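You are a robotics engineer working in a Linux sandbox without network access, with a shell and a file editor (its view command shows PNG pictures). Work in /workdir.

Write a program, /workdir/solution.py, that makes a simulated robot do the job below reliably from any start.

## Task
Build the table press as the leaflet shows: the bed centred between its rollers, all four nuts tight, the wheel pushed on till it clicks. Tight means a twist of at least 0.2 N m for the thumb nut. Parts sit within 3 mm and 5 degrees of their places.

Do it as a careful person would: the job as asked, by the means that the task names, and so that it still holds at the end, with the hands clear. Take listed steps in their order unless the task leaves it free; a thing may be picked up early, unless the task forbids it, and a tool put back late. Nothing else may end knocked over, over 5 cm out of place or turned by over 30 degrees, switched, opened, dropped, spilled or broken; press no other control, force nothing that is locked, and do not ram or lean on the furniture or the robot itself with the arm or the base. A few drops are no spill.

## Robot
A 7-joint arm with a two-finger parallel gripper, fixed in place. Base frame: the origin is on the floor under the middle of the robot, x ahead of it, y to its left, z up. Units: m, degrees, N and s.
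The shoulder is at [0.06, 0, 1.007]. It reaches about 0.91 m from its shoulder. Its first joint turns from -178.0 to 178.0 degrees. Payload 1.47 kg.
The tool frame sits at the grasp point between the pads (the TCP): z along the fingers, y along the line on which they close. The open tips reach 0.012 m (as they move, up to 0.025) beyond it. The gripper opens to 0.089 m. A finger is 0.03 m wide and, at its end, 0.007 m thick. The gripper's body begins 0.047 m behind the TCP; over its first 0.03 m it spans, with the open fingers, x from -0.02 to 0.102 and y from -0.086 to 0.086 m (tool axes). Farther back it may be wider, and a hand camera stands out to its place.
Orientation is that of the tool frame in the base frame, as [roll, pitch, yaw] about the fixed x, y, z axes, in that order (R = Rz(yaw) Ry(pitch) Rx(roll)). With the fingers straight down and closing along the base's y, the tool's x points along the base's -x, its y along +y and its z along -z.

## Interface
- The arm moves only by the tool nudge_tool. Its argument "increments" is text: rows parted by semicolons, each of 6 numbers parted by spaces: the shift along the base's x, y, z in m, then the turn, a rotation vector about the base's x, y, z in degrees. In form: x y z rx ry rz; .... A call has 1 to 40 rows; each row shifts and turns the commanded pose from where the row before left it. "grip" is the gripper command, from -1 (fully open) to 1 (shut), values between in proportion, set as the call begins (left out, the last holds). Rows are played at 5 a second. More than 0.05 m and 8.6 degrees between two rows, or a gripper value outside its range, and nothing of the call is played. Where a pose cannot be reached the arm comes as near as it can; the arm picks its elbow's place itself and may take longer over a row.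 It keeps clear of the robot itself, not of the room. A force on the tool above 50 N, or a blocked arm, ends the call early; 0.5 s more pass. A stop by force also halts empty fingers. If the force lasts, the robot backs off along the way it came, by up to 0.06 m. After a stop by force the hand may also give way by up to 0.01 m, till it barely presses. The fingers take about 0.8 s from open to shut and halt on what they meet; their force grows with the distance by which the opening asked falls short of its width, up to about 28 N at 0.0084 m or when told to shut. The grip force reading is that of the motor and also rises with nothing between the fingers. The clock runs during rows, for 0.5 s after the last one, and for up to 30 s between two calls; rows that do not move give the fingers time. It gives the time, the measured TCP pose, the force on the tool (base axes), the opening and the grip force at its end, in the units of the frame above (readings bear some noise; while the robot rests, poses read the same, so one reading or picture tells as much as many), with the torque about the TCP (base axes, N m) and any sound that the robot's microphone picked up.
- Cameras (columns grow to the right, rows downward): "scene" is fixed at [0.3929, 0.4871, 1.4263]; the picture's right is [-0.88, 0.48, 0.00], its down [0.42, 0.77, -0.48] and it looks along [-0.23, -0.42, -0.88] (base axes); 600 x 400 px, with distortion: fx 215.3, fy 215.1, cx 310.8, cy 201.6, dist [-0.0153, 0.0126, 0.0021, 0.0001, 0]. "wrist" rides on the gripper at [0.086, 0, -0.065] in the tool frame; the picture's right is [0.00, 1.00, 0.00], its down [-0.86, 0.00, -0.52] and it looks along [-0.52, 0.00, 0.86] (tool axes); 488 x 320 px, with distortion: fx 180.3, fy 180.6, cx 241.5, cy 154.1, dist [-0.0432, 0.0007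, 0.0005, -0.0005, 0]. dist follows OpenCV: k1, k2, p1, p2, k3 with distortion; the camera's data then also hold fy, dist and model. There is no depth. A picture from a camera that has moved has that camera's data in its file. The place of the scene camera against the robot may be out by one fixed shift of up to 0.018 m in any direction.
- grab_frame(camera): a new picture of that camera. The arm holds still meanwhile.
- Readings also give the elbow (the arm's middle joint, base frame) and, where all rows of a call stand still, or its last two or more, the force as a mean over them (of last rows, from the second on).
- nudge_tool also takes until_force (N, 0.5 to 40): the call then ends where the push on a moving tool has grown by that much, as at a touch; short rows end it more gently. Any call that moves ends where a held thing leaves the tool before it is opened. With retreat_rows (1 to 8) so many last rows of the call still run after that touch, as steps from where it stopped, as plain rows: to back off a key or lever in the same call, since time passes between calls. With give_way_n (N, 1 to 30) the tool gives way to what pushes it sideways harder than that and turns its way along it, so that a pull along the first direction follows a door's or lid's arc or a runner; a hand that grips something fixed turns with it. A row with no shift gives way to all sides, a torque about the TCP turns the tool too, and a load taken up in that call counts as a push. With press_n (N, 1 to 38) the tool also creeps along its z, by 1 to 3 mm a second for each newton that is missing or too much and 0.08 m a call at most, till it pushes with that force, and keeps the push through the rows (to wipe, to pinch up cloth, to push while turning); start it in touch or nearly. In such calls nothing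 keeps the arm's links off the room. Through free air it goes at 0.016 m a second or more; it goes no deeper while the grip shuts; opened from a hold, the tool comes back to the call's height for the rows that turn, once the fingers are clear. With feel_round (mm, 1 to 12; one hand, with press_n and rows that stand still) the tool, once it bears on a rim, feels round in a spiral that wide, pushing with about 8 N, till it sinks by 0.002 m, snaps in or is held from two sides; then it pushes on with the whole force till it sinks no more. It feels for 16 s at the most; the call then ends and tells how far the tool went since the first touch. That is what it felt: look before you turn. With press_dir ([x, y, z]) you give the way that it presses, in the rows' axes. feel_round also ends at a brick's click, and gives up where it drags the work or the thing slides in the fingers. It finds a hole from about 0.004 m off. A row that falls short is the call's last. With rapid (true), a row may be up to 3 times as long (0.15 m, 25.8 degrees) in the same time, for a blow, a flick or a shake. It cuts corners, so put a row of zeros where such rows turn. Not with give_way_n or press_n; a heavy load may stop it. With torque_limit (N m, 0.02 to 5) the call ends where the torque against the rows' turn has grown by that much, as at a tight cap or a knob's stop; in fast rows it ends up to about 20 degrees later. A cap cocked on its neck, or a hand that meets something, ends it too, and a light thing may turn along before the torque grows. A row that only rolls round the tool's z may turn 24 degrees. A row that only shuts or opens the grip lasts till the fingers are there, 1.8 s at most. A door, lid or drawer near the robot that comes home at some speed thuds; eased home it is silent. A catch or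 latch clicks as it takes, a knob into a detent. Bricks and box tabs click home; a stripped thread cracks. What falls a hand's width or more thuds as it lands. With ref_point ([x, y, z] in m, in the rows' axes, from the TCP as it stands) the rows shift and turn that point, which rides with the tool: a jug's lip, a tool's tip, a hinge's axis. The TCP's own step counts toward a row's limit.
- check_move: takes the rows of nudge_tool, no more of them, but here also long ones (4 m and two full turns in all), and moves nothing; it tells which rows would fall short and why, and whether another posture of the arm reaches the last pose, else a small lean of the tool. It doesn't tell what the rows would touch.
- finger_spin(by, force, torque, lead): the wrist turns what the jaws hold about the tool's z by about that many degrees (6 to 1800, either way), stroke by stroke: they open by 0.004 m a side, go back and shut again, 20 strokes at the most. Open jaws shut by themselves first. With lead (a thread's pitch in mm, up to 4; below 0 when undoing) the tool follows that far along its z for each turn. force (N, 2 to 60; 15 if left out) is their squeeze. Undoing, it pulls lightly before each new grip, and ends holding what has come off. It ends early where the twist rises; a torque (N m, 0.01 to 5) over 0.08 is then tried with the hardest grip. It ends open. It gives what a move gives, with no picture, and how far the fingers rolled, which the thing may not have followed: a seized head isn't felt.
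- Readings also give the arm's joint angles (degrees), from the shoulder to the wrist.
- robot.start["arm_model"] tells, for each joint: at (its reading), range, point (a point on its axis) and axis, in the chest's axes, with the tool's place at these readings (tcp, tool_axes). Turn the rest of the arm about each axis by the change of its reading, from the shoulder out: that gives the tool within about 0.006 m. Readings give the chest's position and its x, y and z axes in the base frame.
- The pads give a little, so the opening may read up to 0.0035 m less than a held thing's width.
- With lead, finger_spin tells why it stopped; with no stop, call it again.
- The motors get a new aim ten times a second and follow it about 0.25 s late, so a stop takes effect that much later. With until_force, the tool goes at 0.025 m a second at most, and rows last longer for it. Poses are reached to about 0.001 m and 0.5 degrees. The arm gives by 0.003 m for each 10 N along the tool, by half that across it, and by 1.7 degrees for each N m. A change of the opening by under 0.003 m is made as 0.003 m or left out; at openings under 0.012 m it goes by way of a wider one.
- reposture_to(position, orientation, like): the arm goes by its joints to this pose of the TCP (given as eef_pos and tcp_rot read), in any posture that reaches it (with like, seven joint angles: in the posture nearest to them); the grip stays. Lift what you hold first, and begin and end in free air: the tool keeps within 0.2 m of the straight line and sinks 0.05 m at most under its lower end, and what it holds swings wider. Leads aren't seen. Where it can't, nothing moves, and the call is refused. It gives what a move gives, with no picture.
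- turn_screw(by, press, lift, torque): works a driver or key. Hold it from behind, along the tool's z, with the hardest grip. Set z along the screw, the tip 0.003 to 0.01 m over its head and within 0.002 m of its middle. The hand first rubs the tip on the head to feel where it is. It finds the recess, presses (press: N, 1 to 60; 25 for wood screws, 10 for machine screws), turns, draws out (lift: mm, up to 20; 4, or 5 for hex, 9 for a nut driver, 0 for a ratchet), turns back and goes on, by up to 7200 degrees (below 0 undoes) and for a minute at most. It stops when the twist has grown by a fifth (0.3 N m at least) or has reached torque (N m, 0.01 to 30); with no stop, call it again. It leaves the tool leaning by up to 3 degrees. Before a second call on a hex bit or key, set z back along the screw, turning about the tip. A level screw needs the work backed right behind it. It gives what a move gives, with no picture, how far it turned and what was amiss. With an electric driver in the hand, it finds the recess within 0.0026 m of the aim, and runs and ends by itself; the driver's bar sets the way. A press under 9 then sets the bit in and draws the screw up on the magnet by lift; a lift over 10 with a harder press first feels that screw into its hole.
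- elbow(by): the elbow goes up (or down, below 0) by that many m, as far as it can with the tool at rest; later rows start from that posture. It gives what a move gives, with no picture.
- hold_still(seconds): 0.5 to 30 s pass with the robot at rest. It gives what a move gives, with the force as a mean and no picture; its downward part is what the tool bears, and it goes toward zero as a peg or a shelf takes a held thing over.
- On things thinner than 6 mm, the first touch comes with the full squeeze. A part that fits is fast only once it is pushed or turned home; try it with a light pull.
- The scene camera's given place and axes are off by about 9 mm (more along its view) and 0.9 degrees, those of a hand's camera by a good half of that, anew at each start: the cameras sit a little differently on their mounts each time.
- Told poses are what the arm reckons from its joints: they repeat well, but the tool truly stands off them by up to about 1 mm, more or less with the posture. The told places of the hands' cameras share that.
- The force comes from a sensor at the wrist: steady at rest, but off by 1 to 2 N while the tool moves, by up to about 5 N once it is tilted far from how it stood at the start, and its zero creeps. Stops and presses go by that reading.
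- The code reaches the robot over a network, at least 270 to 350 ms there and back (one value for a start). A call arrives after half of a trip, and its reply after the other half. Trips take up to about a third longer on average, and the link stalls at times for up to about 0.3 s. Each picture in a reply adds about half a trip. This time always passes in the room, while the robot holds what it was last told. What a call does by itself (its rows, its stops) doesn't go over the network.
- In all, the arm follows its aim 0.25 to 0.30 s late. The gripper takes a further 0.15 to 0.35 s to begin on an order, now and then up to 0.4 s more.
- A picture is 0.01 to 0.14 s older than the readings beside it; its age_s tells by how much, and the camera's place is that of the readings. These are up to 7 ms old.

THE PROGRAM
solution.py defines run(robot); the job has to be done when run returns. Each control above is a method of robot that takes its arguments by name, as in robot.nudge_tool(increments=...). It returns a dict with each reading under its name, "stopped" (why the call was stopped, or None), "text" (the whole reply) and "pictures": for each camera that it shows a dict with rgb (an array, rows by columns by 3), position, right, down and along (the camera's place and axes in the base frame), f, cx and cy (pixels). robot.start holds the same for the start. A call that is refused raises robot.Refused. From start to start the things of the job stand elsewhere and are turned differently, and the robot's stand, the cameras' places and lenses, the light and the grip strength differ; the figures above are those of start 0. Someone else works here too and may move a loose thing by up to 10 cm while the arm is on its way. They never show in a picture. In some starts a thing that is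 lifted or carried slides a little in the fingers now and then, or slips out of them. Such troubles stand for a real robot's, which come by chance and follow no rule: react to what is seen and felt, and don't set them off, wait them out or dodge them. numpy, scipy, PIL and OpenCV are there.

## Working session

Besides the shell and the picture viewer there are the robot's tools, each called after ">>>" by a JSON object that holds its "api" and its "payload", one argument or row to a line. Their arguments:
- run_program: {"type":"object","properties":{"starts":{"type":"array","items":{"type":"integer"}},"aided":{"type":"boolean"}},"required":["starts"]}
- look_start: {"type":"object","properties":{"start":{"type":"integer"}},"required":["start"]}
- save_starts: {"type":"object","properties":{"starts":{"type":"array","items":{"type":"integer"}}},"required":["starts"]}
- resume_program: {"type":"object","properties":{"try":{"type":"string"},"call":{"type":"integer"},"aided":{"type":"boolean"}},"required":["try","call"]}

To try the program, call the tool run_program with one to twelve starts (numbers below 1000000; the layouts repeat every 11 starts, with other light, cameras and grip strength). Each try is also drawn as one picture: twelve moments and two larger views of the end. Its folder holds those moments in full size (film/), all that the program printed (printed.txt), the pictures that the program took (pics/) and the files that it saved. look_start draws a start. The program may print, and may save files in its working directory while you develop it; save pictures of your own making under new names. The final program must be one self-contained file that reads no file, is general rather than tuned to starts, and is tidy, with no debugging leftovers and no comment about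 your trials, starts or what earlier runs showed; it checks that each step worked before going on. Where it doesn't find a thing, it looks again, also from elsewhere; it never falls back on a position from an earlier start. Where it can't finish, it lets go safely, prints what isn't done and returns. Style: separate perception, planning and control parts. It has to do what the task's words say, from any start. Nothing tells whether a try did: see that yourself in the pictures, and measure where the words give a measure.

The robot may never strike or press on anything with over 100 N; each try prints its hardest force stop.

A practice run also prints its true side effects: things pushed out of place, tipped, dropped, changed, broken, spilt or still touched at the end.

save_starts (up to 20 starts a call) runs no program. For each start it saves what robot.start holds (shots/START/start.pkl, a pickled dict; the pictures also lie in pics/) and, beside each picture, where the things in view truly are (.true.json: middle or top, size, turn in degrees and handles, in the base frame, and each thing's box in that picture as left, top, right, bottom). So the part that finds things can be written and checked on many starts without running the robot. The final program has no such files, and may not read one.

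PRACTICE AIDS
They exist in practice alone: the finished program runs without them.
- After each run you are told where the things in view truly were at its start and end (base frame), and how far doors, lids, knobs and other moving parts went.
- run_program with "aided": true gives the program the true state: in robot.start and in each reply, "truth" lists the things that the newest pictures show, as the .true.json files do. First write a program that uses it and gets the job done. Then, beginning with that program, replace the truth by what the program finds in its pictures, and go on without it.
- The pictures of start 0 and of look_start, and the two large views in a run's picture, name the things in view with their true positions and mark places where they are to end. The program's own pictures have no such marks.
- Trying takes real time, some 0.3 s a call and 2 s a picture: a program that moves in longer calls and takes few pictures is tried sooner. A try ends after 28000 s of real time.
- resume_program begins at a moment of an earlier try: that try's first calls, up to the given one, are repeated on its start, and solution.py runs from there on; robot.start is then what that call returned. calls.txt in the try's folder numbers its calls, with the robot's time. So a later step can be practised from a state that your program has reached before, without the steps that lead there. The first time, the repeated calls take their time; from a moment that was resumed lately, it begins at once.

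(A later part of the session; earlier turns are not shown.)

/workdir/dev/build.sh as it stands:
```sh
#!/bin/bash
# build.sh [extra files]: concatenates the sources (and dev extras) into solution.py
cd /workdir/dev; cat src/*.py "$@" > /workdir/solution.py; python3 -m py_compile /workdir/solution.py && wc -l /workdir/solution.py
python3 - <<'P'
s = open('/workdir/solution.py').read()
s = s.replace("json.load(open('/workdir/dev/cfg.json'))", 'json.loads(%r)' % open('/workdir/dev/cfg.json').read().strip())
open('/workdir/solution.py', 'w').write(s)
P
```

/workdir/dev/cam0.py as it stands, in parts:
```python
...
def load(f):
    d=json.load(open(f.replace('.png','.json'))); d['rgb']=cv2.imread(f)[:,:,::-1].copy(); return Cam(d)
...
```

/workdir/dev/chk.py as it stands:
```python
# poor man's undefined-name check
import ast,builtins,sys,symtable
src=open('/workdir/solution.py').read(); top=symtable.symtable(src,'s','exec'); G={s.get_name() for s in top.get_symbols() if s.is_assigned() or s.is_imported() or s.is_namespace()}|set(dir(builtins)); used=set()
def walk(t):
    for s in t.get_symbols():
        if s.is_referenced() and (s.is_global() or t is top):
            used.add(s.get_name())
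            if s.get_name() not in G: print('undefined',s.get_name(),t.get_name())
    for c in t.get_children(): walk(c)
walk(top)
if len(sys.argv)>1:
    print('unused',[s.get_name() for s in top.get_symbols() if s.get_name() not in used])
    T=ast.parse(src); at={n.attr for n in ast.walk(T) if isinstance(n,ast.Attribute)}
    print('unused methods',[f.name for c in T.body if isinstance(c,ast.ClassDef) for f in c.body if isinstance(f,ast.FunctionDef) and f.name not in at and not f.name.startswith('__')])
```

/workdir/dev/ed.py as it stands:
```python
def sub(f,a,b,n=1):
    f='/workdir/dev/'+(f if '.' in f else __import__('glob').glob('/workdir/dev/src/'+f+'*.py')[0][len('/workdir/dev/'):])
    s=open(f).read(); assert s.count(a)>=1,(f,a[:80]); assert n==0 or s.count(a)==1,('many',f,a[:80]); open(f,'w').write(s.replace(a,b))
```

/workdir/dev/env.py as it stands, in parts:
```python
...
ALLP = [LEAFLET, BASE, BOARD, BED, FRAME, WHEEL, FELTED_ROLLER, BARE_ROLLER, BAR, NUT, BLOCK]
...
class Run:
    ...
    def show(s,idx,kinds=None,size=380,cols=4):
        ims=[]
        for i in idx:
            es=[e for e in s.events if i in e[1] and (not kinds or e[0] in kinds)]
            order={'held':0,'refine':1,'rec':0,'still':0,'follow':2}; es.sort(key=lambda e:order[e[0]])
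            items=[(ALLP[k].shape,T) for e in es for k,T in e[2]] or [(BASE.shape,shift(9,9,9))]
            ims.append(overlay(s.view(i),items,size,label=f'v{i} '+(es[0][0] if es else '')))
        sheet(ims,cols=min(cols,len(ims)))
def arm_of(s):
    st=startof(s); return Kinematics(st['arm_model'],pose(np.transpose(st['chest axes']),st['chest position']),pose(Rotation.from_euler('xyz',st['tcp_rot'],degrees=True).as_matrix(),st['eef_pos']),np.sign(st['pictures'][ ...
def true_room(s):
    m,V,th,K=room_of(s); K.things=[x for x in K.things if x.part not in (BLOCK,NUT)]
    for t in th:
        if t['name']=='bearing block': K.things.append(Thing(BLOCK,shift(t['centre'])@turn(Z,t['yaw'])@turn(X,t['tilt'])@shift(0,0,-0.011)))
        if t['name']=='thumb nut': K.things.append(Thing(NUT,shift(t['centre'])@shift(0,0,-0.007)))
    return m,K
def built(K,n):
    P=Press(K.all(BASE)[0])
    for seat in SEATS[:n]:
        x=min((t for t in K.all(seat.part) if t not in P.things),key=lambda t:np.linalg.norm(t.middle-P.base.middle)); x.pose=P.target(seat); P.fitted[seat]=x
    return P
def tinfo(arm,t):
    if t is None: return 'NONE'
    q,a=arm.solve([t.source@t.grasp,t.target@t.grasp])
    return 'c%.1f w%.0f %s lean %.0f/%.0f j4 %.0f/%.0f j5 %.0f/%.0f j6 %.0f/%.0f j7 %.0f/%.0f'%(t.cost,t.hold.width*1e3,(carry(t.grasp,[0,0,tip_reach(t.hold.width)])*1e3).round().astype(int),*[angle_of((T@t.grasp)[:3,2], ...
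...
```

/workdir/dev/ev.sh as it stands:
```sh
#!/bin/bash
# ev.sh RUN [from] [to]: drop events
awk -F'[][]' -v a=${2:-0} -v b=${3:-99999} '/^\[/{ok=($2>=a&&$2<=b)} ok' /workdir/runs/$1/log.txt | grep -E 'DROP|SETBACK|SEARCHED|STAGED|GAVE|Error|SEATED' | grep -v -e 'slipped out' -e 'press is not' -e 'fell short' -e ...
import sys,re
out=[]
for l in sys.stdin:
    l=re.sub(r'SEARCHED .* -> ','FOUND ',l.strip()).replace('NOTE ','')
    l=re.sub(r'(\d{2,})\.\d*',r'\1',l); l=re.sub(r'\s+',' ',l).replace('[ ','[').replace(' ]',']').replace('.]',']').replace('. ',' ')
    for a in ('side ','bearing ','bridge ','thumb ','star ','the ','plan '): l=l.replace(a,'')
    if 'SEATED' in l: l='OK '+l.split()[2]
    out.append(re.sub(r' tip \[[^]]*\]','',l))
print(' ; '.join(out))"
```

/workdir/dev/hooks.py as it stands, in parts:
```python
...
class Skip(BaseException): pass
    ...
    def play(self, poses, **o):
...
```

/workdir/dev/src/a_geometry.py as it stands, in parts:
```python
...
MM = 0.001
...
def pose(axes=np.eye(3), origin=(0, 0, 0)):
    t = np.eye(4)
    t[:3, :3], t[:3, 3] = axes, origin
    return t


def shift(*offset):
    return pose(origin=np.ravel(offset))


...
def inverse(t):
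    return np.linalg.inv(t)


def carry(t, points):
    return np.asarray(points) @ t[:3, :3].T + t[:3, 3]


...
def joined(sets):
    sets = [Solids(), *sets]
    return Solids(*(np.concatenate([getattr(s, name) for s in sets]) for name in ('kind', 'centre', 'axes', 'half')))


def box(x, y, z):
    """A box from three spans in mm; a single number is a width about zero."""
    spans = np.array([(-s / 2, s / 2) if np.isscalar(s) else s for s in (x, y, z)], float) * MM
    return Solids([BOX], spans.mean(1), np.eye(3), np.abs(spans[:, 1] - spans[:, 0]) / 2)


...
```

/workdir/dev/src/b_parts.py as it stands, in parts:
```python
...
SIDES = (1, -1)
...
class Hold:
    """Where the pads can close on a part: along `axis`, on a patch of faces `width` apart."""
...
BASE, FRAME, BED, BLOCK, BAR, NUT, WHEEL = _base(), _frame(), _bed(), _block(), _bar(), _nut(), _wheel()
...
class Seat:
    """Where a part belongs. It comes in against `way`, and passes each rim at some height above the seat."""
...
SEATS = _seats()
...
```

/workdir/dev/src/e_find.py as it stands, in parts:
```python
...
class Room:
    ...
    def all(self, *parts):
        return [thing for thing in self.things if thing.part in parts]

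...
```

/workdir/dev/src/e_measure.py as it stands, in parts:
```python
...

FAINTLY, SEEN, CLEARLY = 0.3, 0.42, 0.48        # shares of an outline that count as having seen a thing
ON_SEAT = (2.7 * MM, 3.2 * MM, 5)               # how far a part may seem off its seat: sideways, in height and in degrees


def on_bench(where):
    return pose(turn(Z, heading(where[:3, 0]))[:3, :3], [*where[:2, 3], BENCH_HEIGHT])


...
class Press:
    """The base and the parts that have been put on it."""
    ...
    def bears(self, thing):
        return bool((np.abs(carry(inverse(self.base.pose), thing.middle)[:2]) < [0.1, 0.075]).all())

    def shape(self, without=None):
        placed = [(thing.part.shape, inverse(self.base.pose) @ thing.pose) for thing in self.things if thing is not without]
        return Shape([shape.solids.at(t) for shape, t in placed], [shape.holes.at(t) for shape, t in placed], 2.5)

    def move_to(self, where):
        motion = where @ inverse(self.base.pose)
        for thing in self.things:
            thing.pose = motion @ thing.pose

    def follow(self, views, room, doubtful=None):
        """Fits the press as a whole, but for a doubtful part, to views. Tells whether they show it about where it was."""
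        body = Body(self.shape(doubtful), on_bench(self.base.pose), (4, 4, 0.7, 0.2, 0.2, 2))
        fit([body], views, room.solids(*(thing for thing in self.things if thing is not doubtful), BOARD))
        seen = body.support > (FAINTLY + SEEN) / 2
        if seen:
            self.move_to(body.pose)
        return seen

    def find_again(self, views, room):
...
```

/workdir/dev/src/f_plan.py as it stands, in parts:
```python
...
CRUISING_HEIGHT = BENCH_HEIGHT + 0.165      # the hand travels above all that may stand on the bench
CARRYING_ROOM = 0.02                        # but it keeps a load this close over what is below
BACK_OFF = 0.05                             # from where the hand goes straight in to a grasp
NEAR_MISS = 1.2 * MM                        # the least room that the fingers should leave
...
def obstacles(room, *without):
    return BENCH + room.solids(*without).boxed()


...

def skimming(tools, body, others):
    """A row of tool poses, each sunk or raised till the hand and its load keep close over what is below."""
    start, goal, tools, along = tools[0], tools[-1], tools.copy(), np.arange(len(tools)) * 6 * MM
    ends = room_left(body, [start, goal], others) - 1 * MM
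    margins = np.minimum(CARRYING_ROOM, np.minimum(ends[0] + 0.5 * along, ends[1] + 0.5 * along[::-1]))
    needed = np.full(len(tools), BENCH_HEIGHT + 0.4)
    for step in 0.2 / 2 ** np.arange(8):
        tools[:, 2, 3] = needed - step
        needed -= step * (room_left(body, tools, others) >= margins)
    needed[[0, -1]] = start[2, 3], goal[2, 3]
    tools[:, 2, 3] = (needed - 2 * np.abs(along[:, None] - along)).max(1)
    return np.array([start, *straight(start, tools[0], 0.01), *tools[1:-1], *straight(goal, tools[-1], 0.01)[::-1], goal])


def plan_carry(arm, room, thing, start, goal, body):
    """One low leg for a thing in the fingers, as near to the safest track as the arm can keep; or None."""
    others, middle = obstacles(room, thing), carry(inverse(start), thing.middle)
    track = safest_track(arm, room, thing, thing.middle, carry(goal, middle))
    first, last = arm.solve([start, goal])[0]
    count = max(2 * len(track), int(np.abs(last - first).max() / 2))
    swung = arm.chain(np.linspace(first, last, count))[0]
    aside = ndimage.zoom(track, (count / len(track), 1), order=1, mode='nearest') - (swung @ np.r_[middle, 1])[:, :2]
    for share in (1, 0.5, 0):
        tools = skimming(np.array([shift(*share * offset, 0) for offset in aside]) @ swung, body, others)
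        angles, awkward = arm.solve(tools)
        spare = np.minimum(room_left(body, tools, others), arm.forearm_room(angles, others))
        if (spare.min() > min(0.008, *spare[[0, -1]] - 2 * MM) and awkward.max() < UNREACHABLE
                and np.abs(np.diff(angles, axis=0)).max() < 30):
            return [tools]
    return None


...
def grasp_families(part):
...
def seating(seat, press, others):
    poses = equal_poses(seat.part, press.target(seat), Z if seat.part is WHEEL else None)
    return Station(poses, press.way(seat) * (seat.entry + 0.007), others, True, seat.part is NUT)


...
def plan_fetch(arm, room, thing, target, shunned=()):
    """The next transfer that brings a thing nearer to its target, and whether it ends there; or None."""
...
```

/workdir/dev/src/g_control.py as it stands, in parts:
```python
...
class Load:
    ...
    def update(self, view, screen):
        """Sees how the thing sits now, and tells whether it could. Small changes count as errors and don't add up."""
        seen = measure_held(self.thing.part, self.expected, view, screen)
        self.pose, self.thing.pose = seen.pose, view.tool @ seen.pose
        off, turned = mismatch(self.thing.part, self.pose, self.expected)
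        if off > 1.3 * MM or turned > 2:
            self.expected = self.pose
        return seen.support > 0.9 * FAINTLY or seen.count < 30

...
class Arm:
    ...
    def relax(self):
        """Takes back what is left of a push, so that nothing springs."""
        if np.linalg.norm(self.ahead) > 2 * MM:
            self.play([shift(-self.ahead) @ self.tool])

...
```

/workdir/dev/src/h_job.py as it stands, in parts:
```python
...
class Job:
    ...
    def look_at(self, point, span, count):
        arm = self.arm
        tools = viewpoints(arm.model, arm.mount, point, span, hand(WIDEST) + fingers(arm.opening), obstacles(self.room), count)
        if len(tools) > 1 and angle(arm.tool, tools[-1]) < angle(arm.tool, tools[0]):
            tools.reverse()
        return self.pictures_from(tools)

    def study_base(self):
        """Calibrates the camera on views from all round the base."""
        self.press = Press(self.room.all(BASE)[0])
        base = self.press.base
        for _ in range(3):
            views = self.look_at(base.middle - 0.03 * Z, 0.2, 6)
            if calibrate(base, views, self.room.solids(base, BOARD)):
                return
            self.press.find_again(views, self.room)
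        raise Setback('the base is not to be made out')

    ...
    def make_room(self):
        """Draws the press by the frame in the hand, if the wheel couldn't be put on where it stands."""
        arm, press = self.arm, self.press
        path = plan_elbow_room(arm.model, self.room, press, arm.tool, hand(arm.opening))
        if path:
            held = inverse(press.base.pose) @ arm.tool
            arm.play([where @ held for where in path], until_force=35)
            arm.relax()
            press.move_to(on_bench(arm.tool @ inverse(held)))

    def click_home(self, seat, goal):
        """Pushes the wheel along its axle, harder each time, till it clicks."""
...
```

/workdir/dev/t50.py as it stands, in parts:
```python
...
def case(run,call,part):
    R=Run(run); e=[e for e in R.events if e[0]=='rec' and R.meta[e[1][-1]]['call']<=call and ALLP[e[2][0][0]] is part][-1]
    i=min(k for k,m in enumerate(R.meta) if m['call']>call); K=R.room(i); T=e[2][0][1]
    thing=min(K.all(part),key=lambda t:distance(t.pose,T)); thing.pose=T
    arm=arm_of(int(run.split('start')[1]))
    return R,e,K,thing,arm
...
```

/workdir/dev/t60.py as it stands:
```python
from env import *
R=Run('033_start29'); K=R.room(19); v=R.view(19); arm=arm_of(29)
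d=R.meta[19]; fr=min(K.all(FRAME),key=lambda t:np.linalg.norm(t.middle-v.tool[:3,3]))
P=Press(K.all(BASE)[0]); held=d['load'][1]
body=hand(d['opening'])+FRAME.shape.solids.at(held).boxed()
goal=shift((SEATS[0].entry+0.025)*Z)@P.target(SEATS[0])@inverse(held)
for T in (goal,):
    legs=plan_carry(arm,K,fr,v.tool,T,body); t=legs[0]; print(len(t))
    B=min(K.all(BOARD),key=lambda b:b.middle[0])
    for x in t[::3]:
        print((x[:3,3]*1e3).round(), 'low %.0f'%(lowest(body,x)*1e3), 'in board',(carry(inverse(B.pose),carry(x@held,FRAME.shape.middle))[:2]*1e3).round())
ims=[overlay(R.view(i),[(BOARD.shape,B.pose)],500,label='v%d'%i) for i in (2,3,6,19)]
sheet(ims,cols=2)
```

View /workdir/pics/a.png

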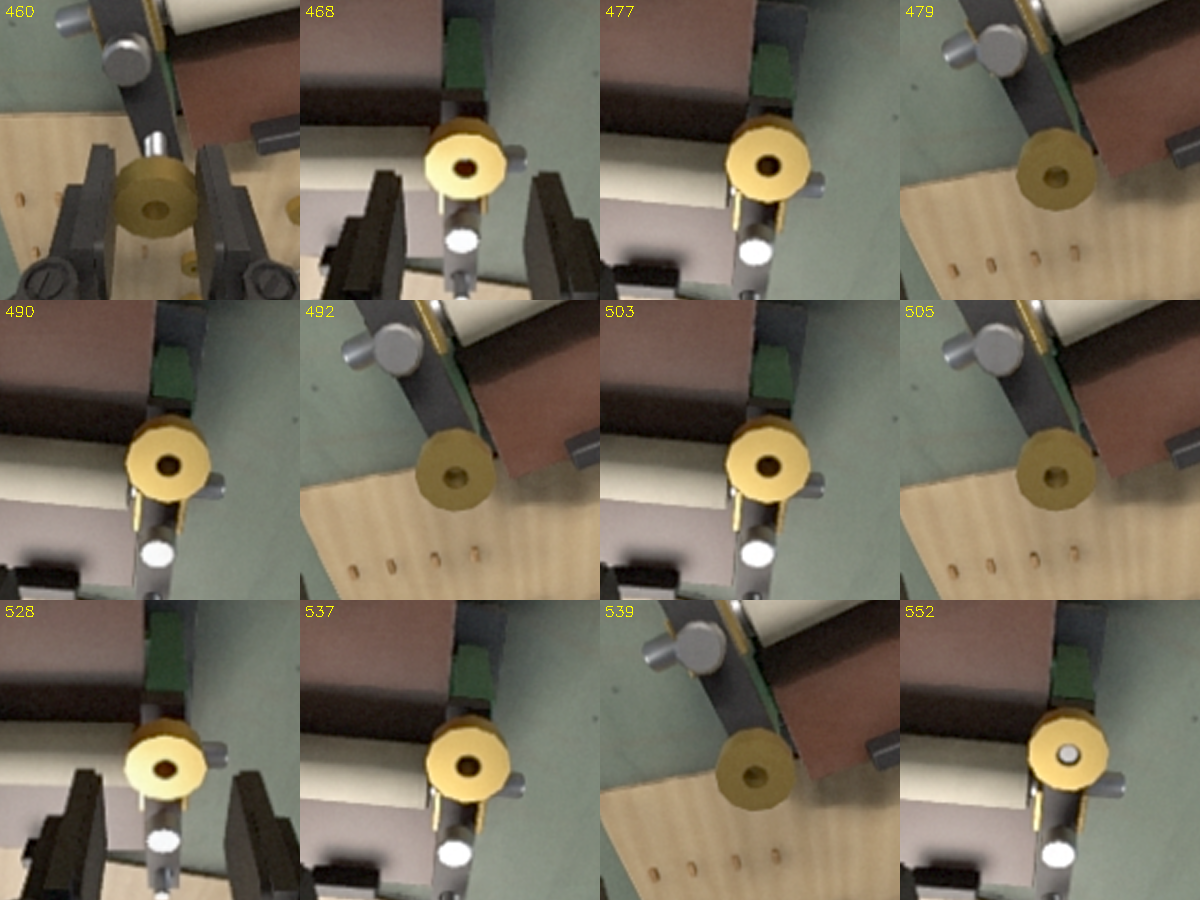

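```bash
cd /workdir/dev; grep -l "body" ../runs/0[12]*/log.txt | head -20; grep -h "body" ../runs/02[2-9]*/log.txt ../runs/030*/log.txt | cut -c1-260 | head -8; grep -h "refused" ../runs/02[2-9]*/log.txt | cut -c1-160 | sort | uniq -c | sort -rn | head; python3 - <<'P'
import glob,os
run='032_start46'
L=[l.split() for l in open(f'/workdir/runs/{run}/calls.txt')]
grabs=[int(l[0]) for l in L if 'grab_frame' in l]
files=sorted(int(os.path.basename(f).split('_')[0]) for f in glob.glob(f'/workdir/runs/{run}/pics/*wrist.png'))[1:]
print([(g,f-g) for g,f in zip(grabs,files)][:40])
print(' '.join(f'{l[0]}:{l[1]}:{l[3][:2]}' for l in L[30:130]))
P
```

```text
../runs/022_start22/log.txt
../runs/022_start23/log.txt
../runs/022_start24/log.txt
../runs/023_start0/log.txt
../runs/023_start1/log.txt
../runs/023_start3/log.txt
../runs/023_start4/log.txt
../runs/023_start5/log.txt
../runs/024_start10/log.txt
../runs/024_start2/log.txt
[174]   . nudge 11 {} t456 [-147.6  344.2 1029.4] F [-0.5 -0.2  0.1] M [ 0.03 -0.07 -0.03] w88.7 j3 -40 j7 33 out of reach, approached as far as the arm can: row 7 (row 7: the arm would meet the robot's body; short by 0.019 m and 3.0 degrees)
[175]   . nudge 7 {'until_force': 12} t457 [-147.1  344.2 1029.3] F [-0.5 -0.3  0.2] M [ 0.04 -0.08 -0.03] w88.7 j3 -40 j7 33 out of reach, approached as far as the arm can: row 1 (row 1: the arm would meet the robot's body; short by 0.01 m and 2.0 degrees)
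[176]   . nudge 11 {} t459 [-247.9  453.7 1032.5] F [-0.4 -0.4  0.4] M [ 0.04 -0.08 -0.03] w88.7 j3 -48 j7 14 out of reach, approached as far as the arm can: row 8 (row 8: the arm would meet the robot's body; short by 0.021 m and 1.0 degrees)
[177]   . nudge 5 {'until_force': 12} t461 [-247.7  453.4 1032.4] F [-0.4 -0.1  0.4] M [ 0.   -0.08 -0.03] w88.7 j3 -48 j7 14 out of reach, approached as far as the arm can: row 1 (row 1: the arm would meet the robot's body; short by 0.01 m and 0.0 degrees)
[283]   . nudge 11 {} t738 [-146.4  344.4 1029.9] F [-0.1 -0.2  0.5] M [ 0.02 -0.04  0.  ] w88.7 j3 -38 j7 31 out of reach, approached as far as the arm can: row 7 (row 7: the arm would meet the robot's body; short by 0.02 m and 3.0 degrees)
[284]   . nudge 7 {'until_force': 12} t739 [-146.3  344.4 1029.7] F [ 0.  -0.3  0.5] M [ 0.02 -0.03  0.  ] w88.7 j3 -38 j7 31 out of reach, approached as far as the arm can: row 1 (row 1: the arm would meet the robot's body; short by 0.011 m and 2.0 degrees)
[285]   . nudge 11 {} t742 [-247.6  453.7 1032.9] F [ 0.1 -0.1  0.8] M [-0.02 -0.04  0.02] w88.7 j3 -49 j7 13 out of reach, approached as far as the arm can: row 8 (row 8: the arm would meet the robot's body; short by 0.021 m and 1.0 degrees)
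[286]   . nudge 5 {'until_force': 12} t743 [-247.6  453.7 1032.9] F [-0.1 -0.1  0.7] M [-0.01 -0.06  0.  ] w88.7 j3 -49 j7 13 out of reach, approached as far as the arm can: row 1 (row 1: the arm would meet the robot's body; short by 0.01 m and 0.0 degrees)
      2 [285] SETBACK the robot refused a move (it found no way there; nothing moved)
      1 [959] SETBACK the robot refused a move (it found no way there; nothing moved)
      1 [957] SETBACK the robot refused a move (it found no way there; nothing moved)
      1 [935] SETBACK the robot refused a move (it found no way there; nothing moved)
      1 [836] SETBACK the robot refused a move (it found no way there; nothing moved)
      1 [827] SETBACK the robot refused a move (it found no way there; nothing moved)
      1 [825] SETBACK the robot refused a move (it found no way there; nothing moved)
      1 [824] SETBACK the robot refused a move (it found no way there; nothing moved)
      1 [721] SETBACK the robot refused a move (it found no way there; nothing moved)
      1 [719] SETBACK the robot refused a move (it found no way there; nothing moved)
[(3, 1), (5, 1), (7, 2), (9, 2), (11, 3), (13, 3), (15, 4), (17, 4), (19, 5), (22, 6), (24, 7), (26, 7), (28, 8), (30, 8), (32, 9), (37, 11), (39, 12), (41, 12), (44, 13), (50, 15), (54, 17), (56, 17), (69, 20), (73, 21), (77, 22), (79, 22), (81, 23), (87, 24), (93, 25), (96, 26), (98, 26), (109, 28), (113, 29), (117, 29), (119, 29), (121, 30), (124, 30), (130, 30), (133, 31), (135, 32)]
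31:79.3:nu 32:79.6:gr 33:111.6:nu 34:113.7:re 35:119.2:nu 36:122.3:nu 37:122.6:gr 38:129.4:nu 39:129.8:gr 40:133.0:nu 41:133.3:gr 42:138.8:nu 43:145.9:nu 44:146.2:gr 45:148.2:nu 46:152.5:nu 47:154.7:nu 48:156.4:nu 49:159.0:nu 50:159.3:gr 51:172.9:nu 52:190.6:nu 53:191.9:nu 54:192.2:gr 55:195.6:nu 56:195.9:gr 57:197.7:nu 58:199.3:nu 59:202.4:nu 60:211.3:nu 61:214.7:nu 62:216.8:nu 63:222.2:nu 64:225.2:nu 65:227.5:nu 66:235.2:nu 67:237.8:nu 68:239.5:nu 69:239.8:gr 70:241.9:nu 71:246.0:nu 72:248.3:nu 73:248.6:gr 74:250.9:nu 75:257.8:nu 76:260.4:nu 77:260.7:gr 78:267.7:nu 79:268.1:gr 80:272.5:nu 81:272.8:gr 82:276.5:nu 83:278.7:nu 84:287.6:nu 85:293.4:nu 86:297.2:nu 87:297.5:gr 88:299.6:nu 89:303.6:nu 90:305.3:nu 91:306.9:nu 92:309.6:nu 93:309.9:gr 94:322.3:nu 95:335.0:nu 96:335.3:gr 97:338.5:nu 98:338.8:gr 99:340.6:nu 100:342.3:nu 101:345.4:nu 102:354.2:nu 103:357.7:nu 104:359.9:nu 105:361.4:nu 106:364.4:nu 107:368.4:nu 108:370.2:nu 109:370.6:gr 110:372.7:nu 111:378.6:nu 112:380.9:nu 113:381.2:gr 114:383.6:nu 115:388.6:nu 116:391.7:nu 117:392.0:gr 118:396.5:nu 119:396.8:gr 120:402.4:nu 121:402.8:gr 122:408.1:nu 123:410.9:nu 124:411.1:gr 125:413.1:nu 126:417.4:nu 127:419.1:nu 128:420.7:nu 129:423.4:nu 130:423.7:gr
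```

```bash
cd /workdir/dev; python3 - <<'P'
from ed import sub
sub('h_', """            held = inverse(press.base.pose) @ arm.tool
            arm.play([where @ held for where in path], until_force=35)
            arm.relax()
            press.move_to(on_bench(arm.tool @ inverse(held)))
""", """            held = inverse(press.base.pose) @ arm.tool
            arm.play([where @ held for where in path], until_force=35)
            arm.relax()
            press.move_to(on_bench(arm.tool @ inverse(held)))
            arm.load.thing.pose = arm.tool @ arm.load.pose
""")
sub('h_', """        for _ in range(3):
            views = self.look_at(carry(press.base.pose, own), span, count)
            if press.follow(views, self.room, doubtful):
""", """        for enough in (FAIRLY, FAINTLY, BARELY):
            views = self.look_at(carry(press.base.pose, own), span, count)
            if press.follow(views, self.room, doubtful, enough):
""")
sub('e_m', """FAINTLY, SEEN, CLEARLY = 0.3, 0.42, 0.48        # shares of an outline that count as having seen a thing
ON_SEAT = (2.7 * MM, 3.2 * MM, 5)               # how far a part may seem off its seat: sideways, in height and in degrees
""", """# How well a thing has been seen, as the share of its outline that the pictures show.
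BARELY, FAINTLY, FAIRLY, SEEN, CLEARLY = 0.27, 0.3, 0.36, 0.42, 0.48
ON_SEAT = (2.7 * MM, 3.2 * MM, 5)       # how far a part may seem off its seat: sideways, in height and in degrees
""")
sub('e_m', "    def follow(self, views, room, doubtful=None):", "    def follow(self, views, room, doubtful=None, enough=FAIRLY):")
sub('e_m', """        seen = body.support > (FAINTLY + SEEN) / 2
        if seen:
            self.move_to(body.pose)
        return seen
""", """        if body.support > enough:
            self.move_to(body.pose)
        return body.support > enough
""")
sub('g_', "return seen.support > 0.9 * FAINTLY or seen.count < 30", "return seen.support > BARELY or seen.count < 30")
sub('f_', """CARRYING_ROOM = 0.02                        # but it keeps a load this close over what is below
""", """CARRYING_ROOM = 0.02                        # but it keeps a load this close over what is below,
SAG = 0.3                                   # and higher by this share of the load's radius, in case it slides or swings
""")
sub('f_', '''def skimming(tools, body, others):
    """A row of tool poses, each sunk or raised till the hand and its load keep close over what is below."""''',
 '''def skimming(tools, body, others, sag):
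    """A row of tool poses, each sunk or raised till the hand and its load, should it sag, keep close over what is below."""''')
sub('f_', """    needed[[0, -1]] = start[2, 3], goal[2, 3]
""", """    needed = np.r_[start[2, 3], needed[1:-1] + sag, goal[2, 3]]
""")
sub('f_', """        tools = skimming(np.array([shift(*share * offset, 0) for offset in aside]) @ swung, body, others)
""", """        tools = np.array([shift(*share * offset, 0) for offset in aside]) @ swung
        tools = skimming(tools, body, others, SAG * thing.part.shape.radius)
""")
P
python3 t60.py | head -32; python3 - <<'P'
import sys; sys.path.insert(0,'/workdir/dev')
from env import *
for p in ALLP: print(p.name, round(p.shape.radius*1e3), round(SAG*p.shape.radius*1e3))
P
```

```text
86
[-50. 595. 854.] low 772 in board [189. 120.]
[-41. 609. 872.] low 790 in board [193. 103.]
[-27. 623. 872.] low 790 in board [193.  84.]
[-11. 634. 872.] low 790 in board [191.  65.]
[  5. 641. 872.] low 790 in board [185.  49.]
[ 21. 643. 872.] low 790 in board [176.  36.]
[ 37. 642. 872.] low 790 in board [165.  25.]
[ 53. 637. 872.] low 790 in board [151.  17.]
[ 69. 628. 872.] low 790 in board [133.  12.]
[ 85. 613. 891.] low 808 in board [113.  11.]
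[100. 597. 891.] low 808 in board [91. 11.]
[116. 581. 891.] low 808 in board [69. 11.]
[131. 565. 891.] low 808 in board [47. 11.]
[147. 548. 891.] low 808 in board [25. 10.]
[162. 532. 908.] low 826 in board [ 3. 10.]
[177. 516. 908.] low 826 in board [-19.  10.]
[193. 500. 908.] low 826 in board [-42.  10.]
[208. 484. 895.] low 812 in board [-64.  10.]
[223. 468. 891.] low 808 in board [-86.  10.]
[238. 452. 891.] low 808 in board [-108.   10.]
[252. 436. 872.] low 790 in board [-130.   10.]
[267. 420. 885.] low 802 in board [-152.   10.]
[282. 405. 921.] low 838 in board [-174.   10.]
[297. 389. 957.] low 874 in board [-196.   11.]
[310. 374. 993.] low 910 in board [-217.   12.]
[319. 358. 994.] low 912 in board [-235.   16.]
[323. 343. 994.] low 912 in board [-249.   23.]
[324. 330. 994.] low 912 in board [-260.   32.]
[323. 314. 982.] low 900 in board [-271.   44.]
leaflet 259 78
base 129 39
board 206 62
bed 111 33
side frame 71 21
star wheel 61 18
felted roller 90 27
bare roller 80 24
bridge bar 56 17
thumb nut 20 6
bearing block 19 6
```

```bash
cd /workdir/dev; ./ev.sh 030_start0 | tail -30 | cut -c1-200; cat > t63.py <<'P'
from t50 import *
import sys
def cases():
    for c in [('030_start0',int(sys.argv[1]),BAR),('023_start3',927,BAR),('024_start10',811,BAR),('024_start23',784,BAR)]:
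        R,e,K,t,arm=case(*c); P=Press(K.all(BASE)[0]); seat=[s for s in SEATS if s.part is BAR][0]
        others=obstacles(K,t,*[o for o in K.things if P.bears(o) and o.part in (BAR,NUT)])
        yield c[:2],arm,K,t,seating(Seat(seat.part,seat.place,seat.rims),P,others)
    for s in range(11):
        m,K=true_room(s); arm=arm_of(s); P=built(K,7)
        for t in K.all(BAR):
            if abs(t.pose[2,2])<0.8: yield s,arm,K,t,seating(SEATS[7],P,obstacles(K,t))
for mode in (0,1):
    if mode:
        BAR.holds.append(Hold(Z, 10*MM, joined(box(16,(14*s,34*s),(0,10)) for s in SIDES), float(sys.argv[2]))); grasp_families.cache_clear()
    for name,arm,K,t,target in cases():
        t0=time.time(); tr,fin=plan_fetch(arm,K,t,target); print(mode,name,t.pose[2,:3].round(2),fin,tinfo(arm,tr),tr and tr.target[2,:3].round(2),'%.1fs'%(time.time()-t0))
P
```

```text
OK frame ; [94] DROP frame at [27 676 806] in base [-426 194 67] ; [121] FOUND frame [136 691 769] up [0.93 -0 0.37] score 0.55 TRUE d[1 0 0] tilt 68 ; [133] frame STAGED cost 7.5 w46 lean 23/45 6.1s 
```

```bash
cd /workdir/dev; grep -E "recognise bridge|plan bridge|GAVE|SETBACK|shove" ../runs/030_start0/log.txt | tail -32 | cut -c1-190
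```

```text
[731] SETBACK the bridge bar slipped out of the fingers
[754] recognise bridge bar True v199,200,201,202 score 0.56 at [356.18 512.61 755.88] up [ 0.98 -0.12  0.13] moved [-0.48 -0.06  0.04] TRUE d[1 0 0] tilt 83
[768] recognise bridge bar True v205,206,207 score 0.54 at [356.34 512.68 755.8 ] up [ 0.98 -0.12  0.13] moved [ 0.16  0.07 -0.08] TRUE d[1 0 0] tilt 83
[768] plan bridge bar STAGED cost 21.0 w15 tip [ 5.  0. 32.] lean 10/15 5.4s
[798] recognise bridge bar True v210,211,212,213 score 0.61 at [687.91 -44.27 748.01] up [ 1. -0.  0.] moved [-0.07  3.07 -6.6 ] TRUE d[ 0 -1  0] tilt 90
[798] plan bridge bar final cost 7.9 w15 tip [-8.  0. 11.] lean 60/30 1.0s
[836] recognise bridge bar True v220,221,222 score 0.67 at [ 52.23 531.41 760.42] up [-0. -0.  1.] moved [10.78  2.91 -0.48] TRUE d[1 1 1] tilt 0
[836] plan bridge bar final cost 1.0 w16 tip [0. 0. 2.] lean 0/0 0.4s
[850] SETBACK the bridge bar slipped out of the fingers
[873] recognise bridge bar True v230,231,232,233 score 0.59 at [466.39 470.83 808.03] up [-1.    0.   -0.01] moved [0.03 0.09 0.13] TRUE d[ 1 -1  0] tilt 90
[886] recognise bridge bar True v236,237,238 score 0.53 at [466.43 470.97 808.16] up [-1.  0. -0.] moved [0.04 0.15 0.12] TRUE d[ 1 -1  0] tilt 90
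[886] plan bridge bar STAGED cost 13.5 w26 tip [-3. 12. 13.] lean 15/15 7.2s
[891] SETBACK the fingers met something beside the bridge bar
[909] recognise bridge bar True v242,243,244,245 score 0.58 at [466.76 471.34 808.2 ] up [ 1.    0.   -0.01] moved [ 0.56  0.72 -0.08] TRUE d[0 0 0] tilt 90
[909] plan bridge bar STAGED None 114.2s
[909] SETBACK no grasp suits the bridge bar
[926] recognise bridge bar True v248,249,250,251 score 0.58 at [466.79 471.53 808.07] up [ 1.  0. -0.] moved [ 0.03  0.19 -0.13] TRUE d[ 0 -1  0] tilt 90
[926] plan bridge bar STAGED cost 14.1 w26 tip [-3. 12. 13.] lean 15/15 9.6s
[931] SETBACK the fingers met something beside the bridge bar
[950] recognise bridge bar True v255,256,257,258 score 0.58 at [466.76 471.69 808.15] up [ 1.    0.   -0.01] moved [0.11 0.26 0.01] TRUE d[ 0 -1  0] tilt 90
[950] plan bridge bar STAGED None 75.9s
[950] SETBACK no grasp suits the bridge bar
[965] recognise bridge bar True v261,262,263,264 score 0.58 at [466.58 471.65 808.04] up [ 1.    0.   -0.01] moved [-0.18 -0.04 -0.11] TRUE d[ 0 -1  0] tilt 90
[965] plan bridge bar STAGED cost 13.6 w26 tip [  3. -12.  13.] lean 15/15 5.0s
[970] SETBACK the fingers met something beside the bridge bar
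[971] SETBACK 6 tries in a row have failed
[971] NOTE GAVE UP 8 bridge bar
[994] SETBACK the thumb nut slipped out of the fingers
[1079] SETBACK the thumb nut slipped out of the fingers
[1162] SETBACK the thumb nut slipped out of the fingers
[1272] SETBACK the thumb nut slipped out of the fingers
[1371] SETBACK the star wheel slipped out of the fingers
```

```bash
cd /workdir/dev; sed -i 's/^for mode in (0,1):/for mode in [int(sys.argv[3])]:/' t63.py; (timeout 500 python3 t63.py 909 3 0 > /tmp/m0.txt 2>&1 &) ; timeout 500 python3 t63.py 909 4 1 > /tmp/m1.txt 2>&1; sleep 45; cat /tmp/m0.txt /tmp/m1.txt | cut -c1-200
```

```text
0 ('030_start0', 909) [ 1.    0.   -0.01] False c13.6 w26 [-3 12 13] lean 15/15 j4 109/109 j5 -10/3 j6 30/21 j7 29/-8 [1. 0. 0.] 7.4s
0 ('023_start3', 927) [-0.35 -0.01  0.94] False NONE None 4.1s
0 ('024_start10', 811) [ 1. -0. -0.] False NONE None 1.9s
0 ('024_start23', 784) [ 1. -0. -0.] False NONE None 2.1s
0 3 [ 1.   -0.01  0.05] False c1.2 w26 [ 5  0 13] lean 3/0 j4 140/98 j5 -6/-0 j6 27/44 j7 12/3 [-1. -0.  0.] 9.9s
0 7 [ 1.   -0.03  0.07] False c1.8 w26 [ 7 12 13] lean 4/0 j4 156/93 j5 0/0 j6 29/46 j7 113/-7 [-1. -0.  0.] 8.5s
1 ('030_start0', 909) [ 1.    0.   -0.01] False c6.6 w10 [  3 -24   5] lean 1/0 j4 93/94 j5 1/0 j6 53/46 j7 21/-4 [-1. -0.  0.] 10.9s
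1 ('023_start3', 927) [-0.35 -0.01  0.94] False NONE None 3.9s
1 ('024_start10', 811) [ 1. -0. -0.] False c16.8 w10 [  1 -42   5] lean 0/0 j4 140/80 j5 0/0 j6 28/52 j7 -8/20 [-1. -0.  0.] 7.0s
1 ('024_start23', 784) [ 1. -0. -0.] False c9.7 w10 [ -3 -23   5] lean 30/30 j4 151/101 j5 36/-51 j6 48/21 j7 30/-100 [-1. -0.  0.] 12.1s
1 3 [ 1.   -0.01  0.05] False c1.2 w26 [ 5  0 13] lean 3/0 j4 140/98 j5 -6/-0 j6 27/44 j7 12/3 [-1. -0.  0.] 11.7s
1 7 [ 1.   -0.03  0.07] False c1.8 w26 [ 7 12 13] lean 4/0 j4 156/93 j5 0/0 j6 29/46 j7 113/-7 [-1. -0.  0.] 10.8s
```

```bash
cd /workdir/dev; python3 - <<'P'
from ed import sub
sub('b_', """             Hold(Z, 26 * MM, box(11, 11, (0, 26)), exact=False)]
""", """             Hold(Z, 26 * MM, box(11, 11, (0, 26)), exact=False),
             Hold(Z, 10 * MM, joined(box(16, (14 * s, 34 * s), (0, 10)) for s in SIDES), 4)]
""")
P
cat > t64.py <<'P'
from env import *
# bars' plans from the true start rooms must not pick the thin hold
for s in range(11):
    m,K=true_room(s); arm=arm_of(s); P=built(K,7); out=[]
    for t in K.all(BAR):
        tr,fin=plan_fetch(arm,K,t,seating(SEATS[7],P,obstacles(K,t))); out.append((fin,tr and round(tr.hold.width*1e3),tr and round(tr.cost,1)))
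    print(s,out)
P
timeout 400 python3 t64.py; echo '{}' > cfg.json; ./build.sh; python3 chk.py x; cp ../solution.py final_v2.py; diff final_v1.py final_v2.py | grep -c '^>'
```

```text
0 [(True, 16, np.float64(1.3)), (True, 16, np.float64(1.0))]
1 [(True, 16, np.float64(2.4)), (True, 16, np.float64(1.3))]
2 [(True, 16, np.float64(2.3)), (True, 15, np.float64(3.1))]
3 [(True, 16, np.float64(1.2)), (False, 26, np.float64(1.2))]
4 [(True, 15, np.float64(3.4)), (True, 16, np.float64(1.4))]
5 [(True, 16, np.float64(1.2)), (True, 16, np.float64(1.2))]
6 [(True, 16, np.float64(2.0)), (True, 16, np.float64(1.7))]
7 [(False, 26, np.float64(1.8)), (True, 16, np.float64(2.1))]
8 [(True, 16, np.float64(2.6)), (True, 16, np.float64(1.1))]
9 [(True, 16, np.float64(1.9)), (True, 16, np.float64(2.0))]
10 [(True, 16, np.float64(1.6)), (True, 16, np.float64(1.3))]
2584 /workdir/solution.py
unused ['run']
unused methods []
19
```

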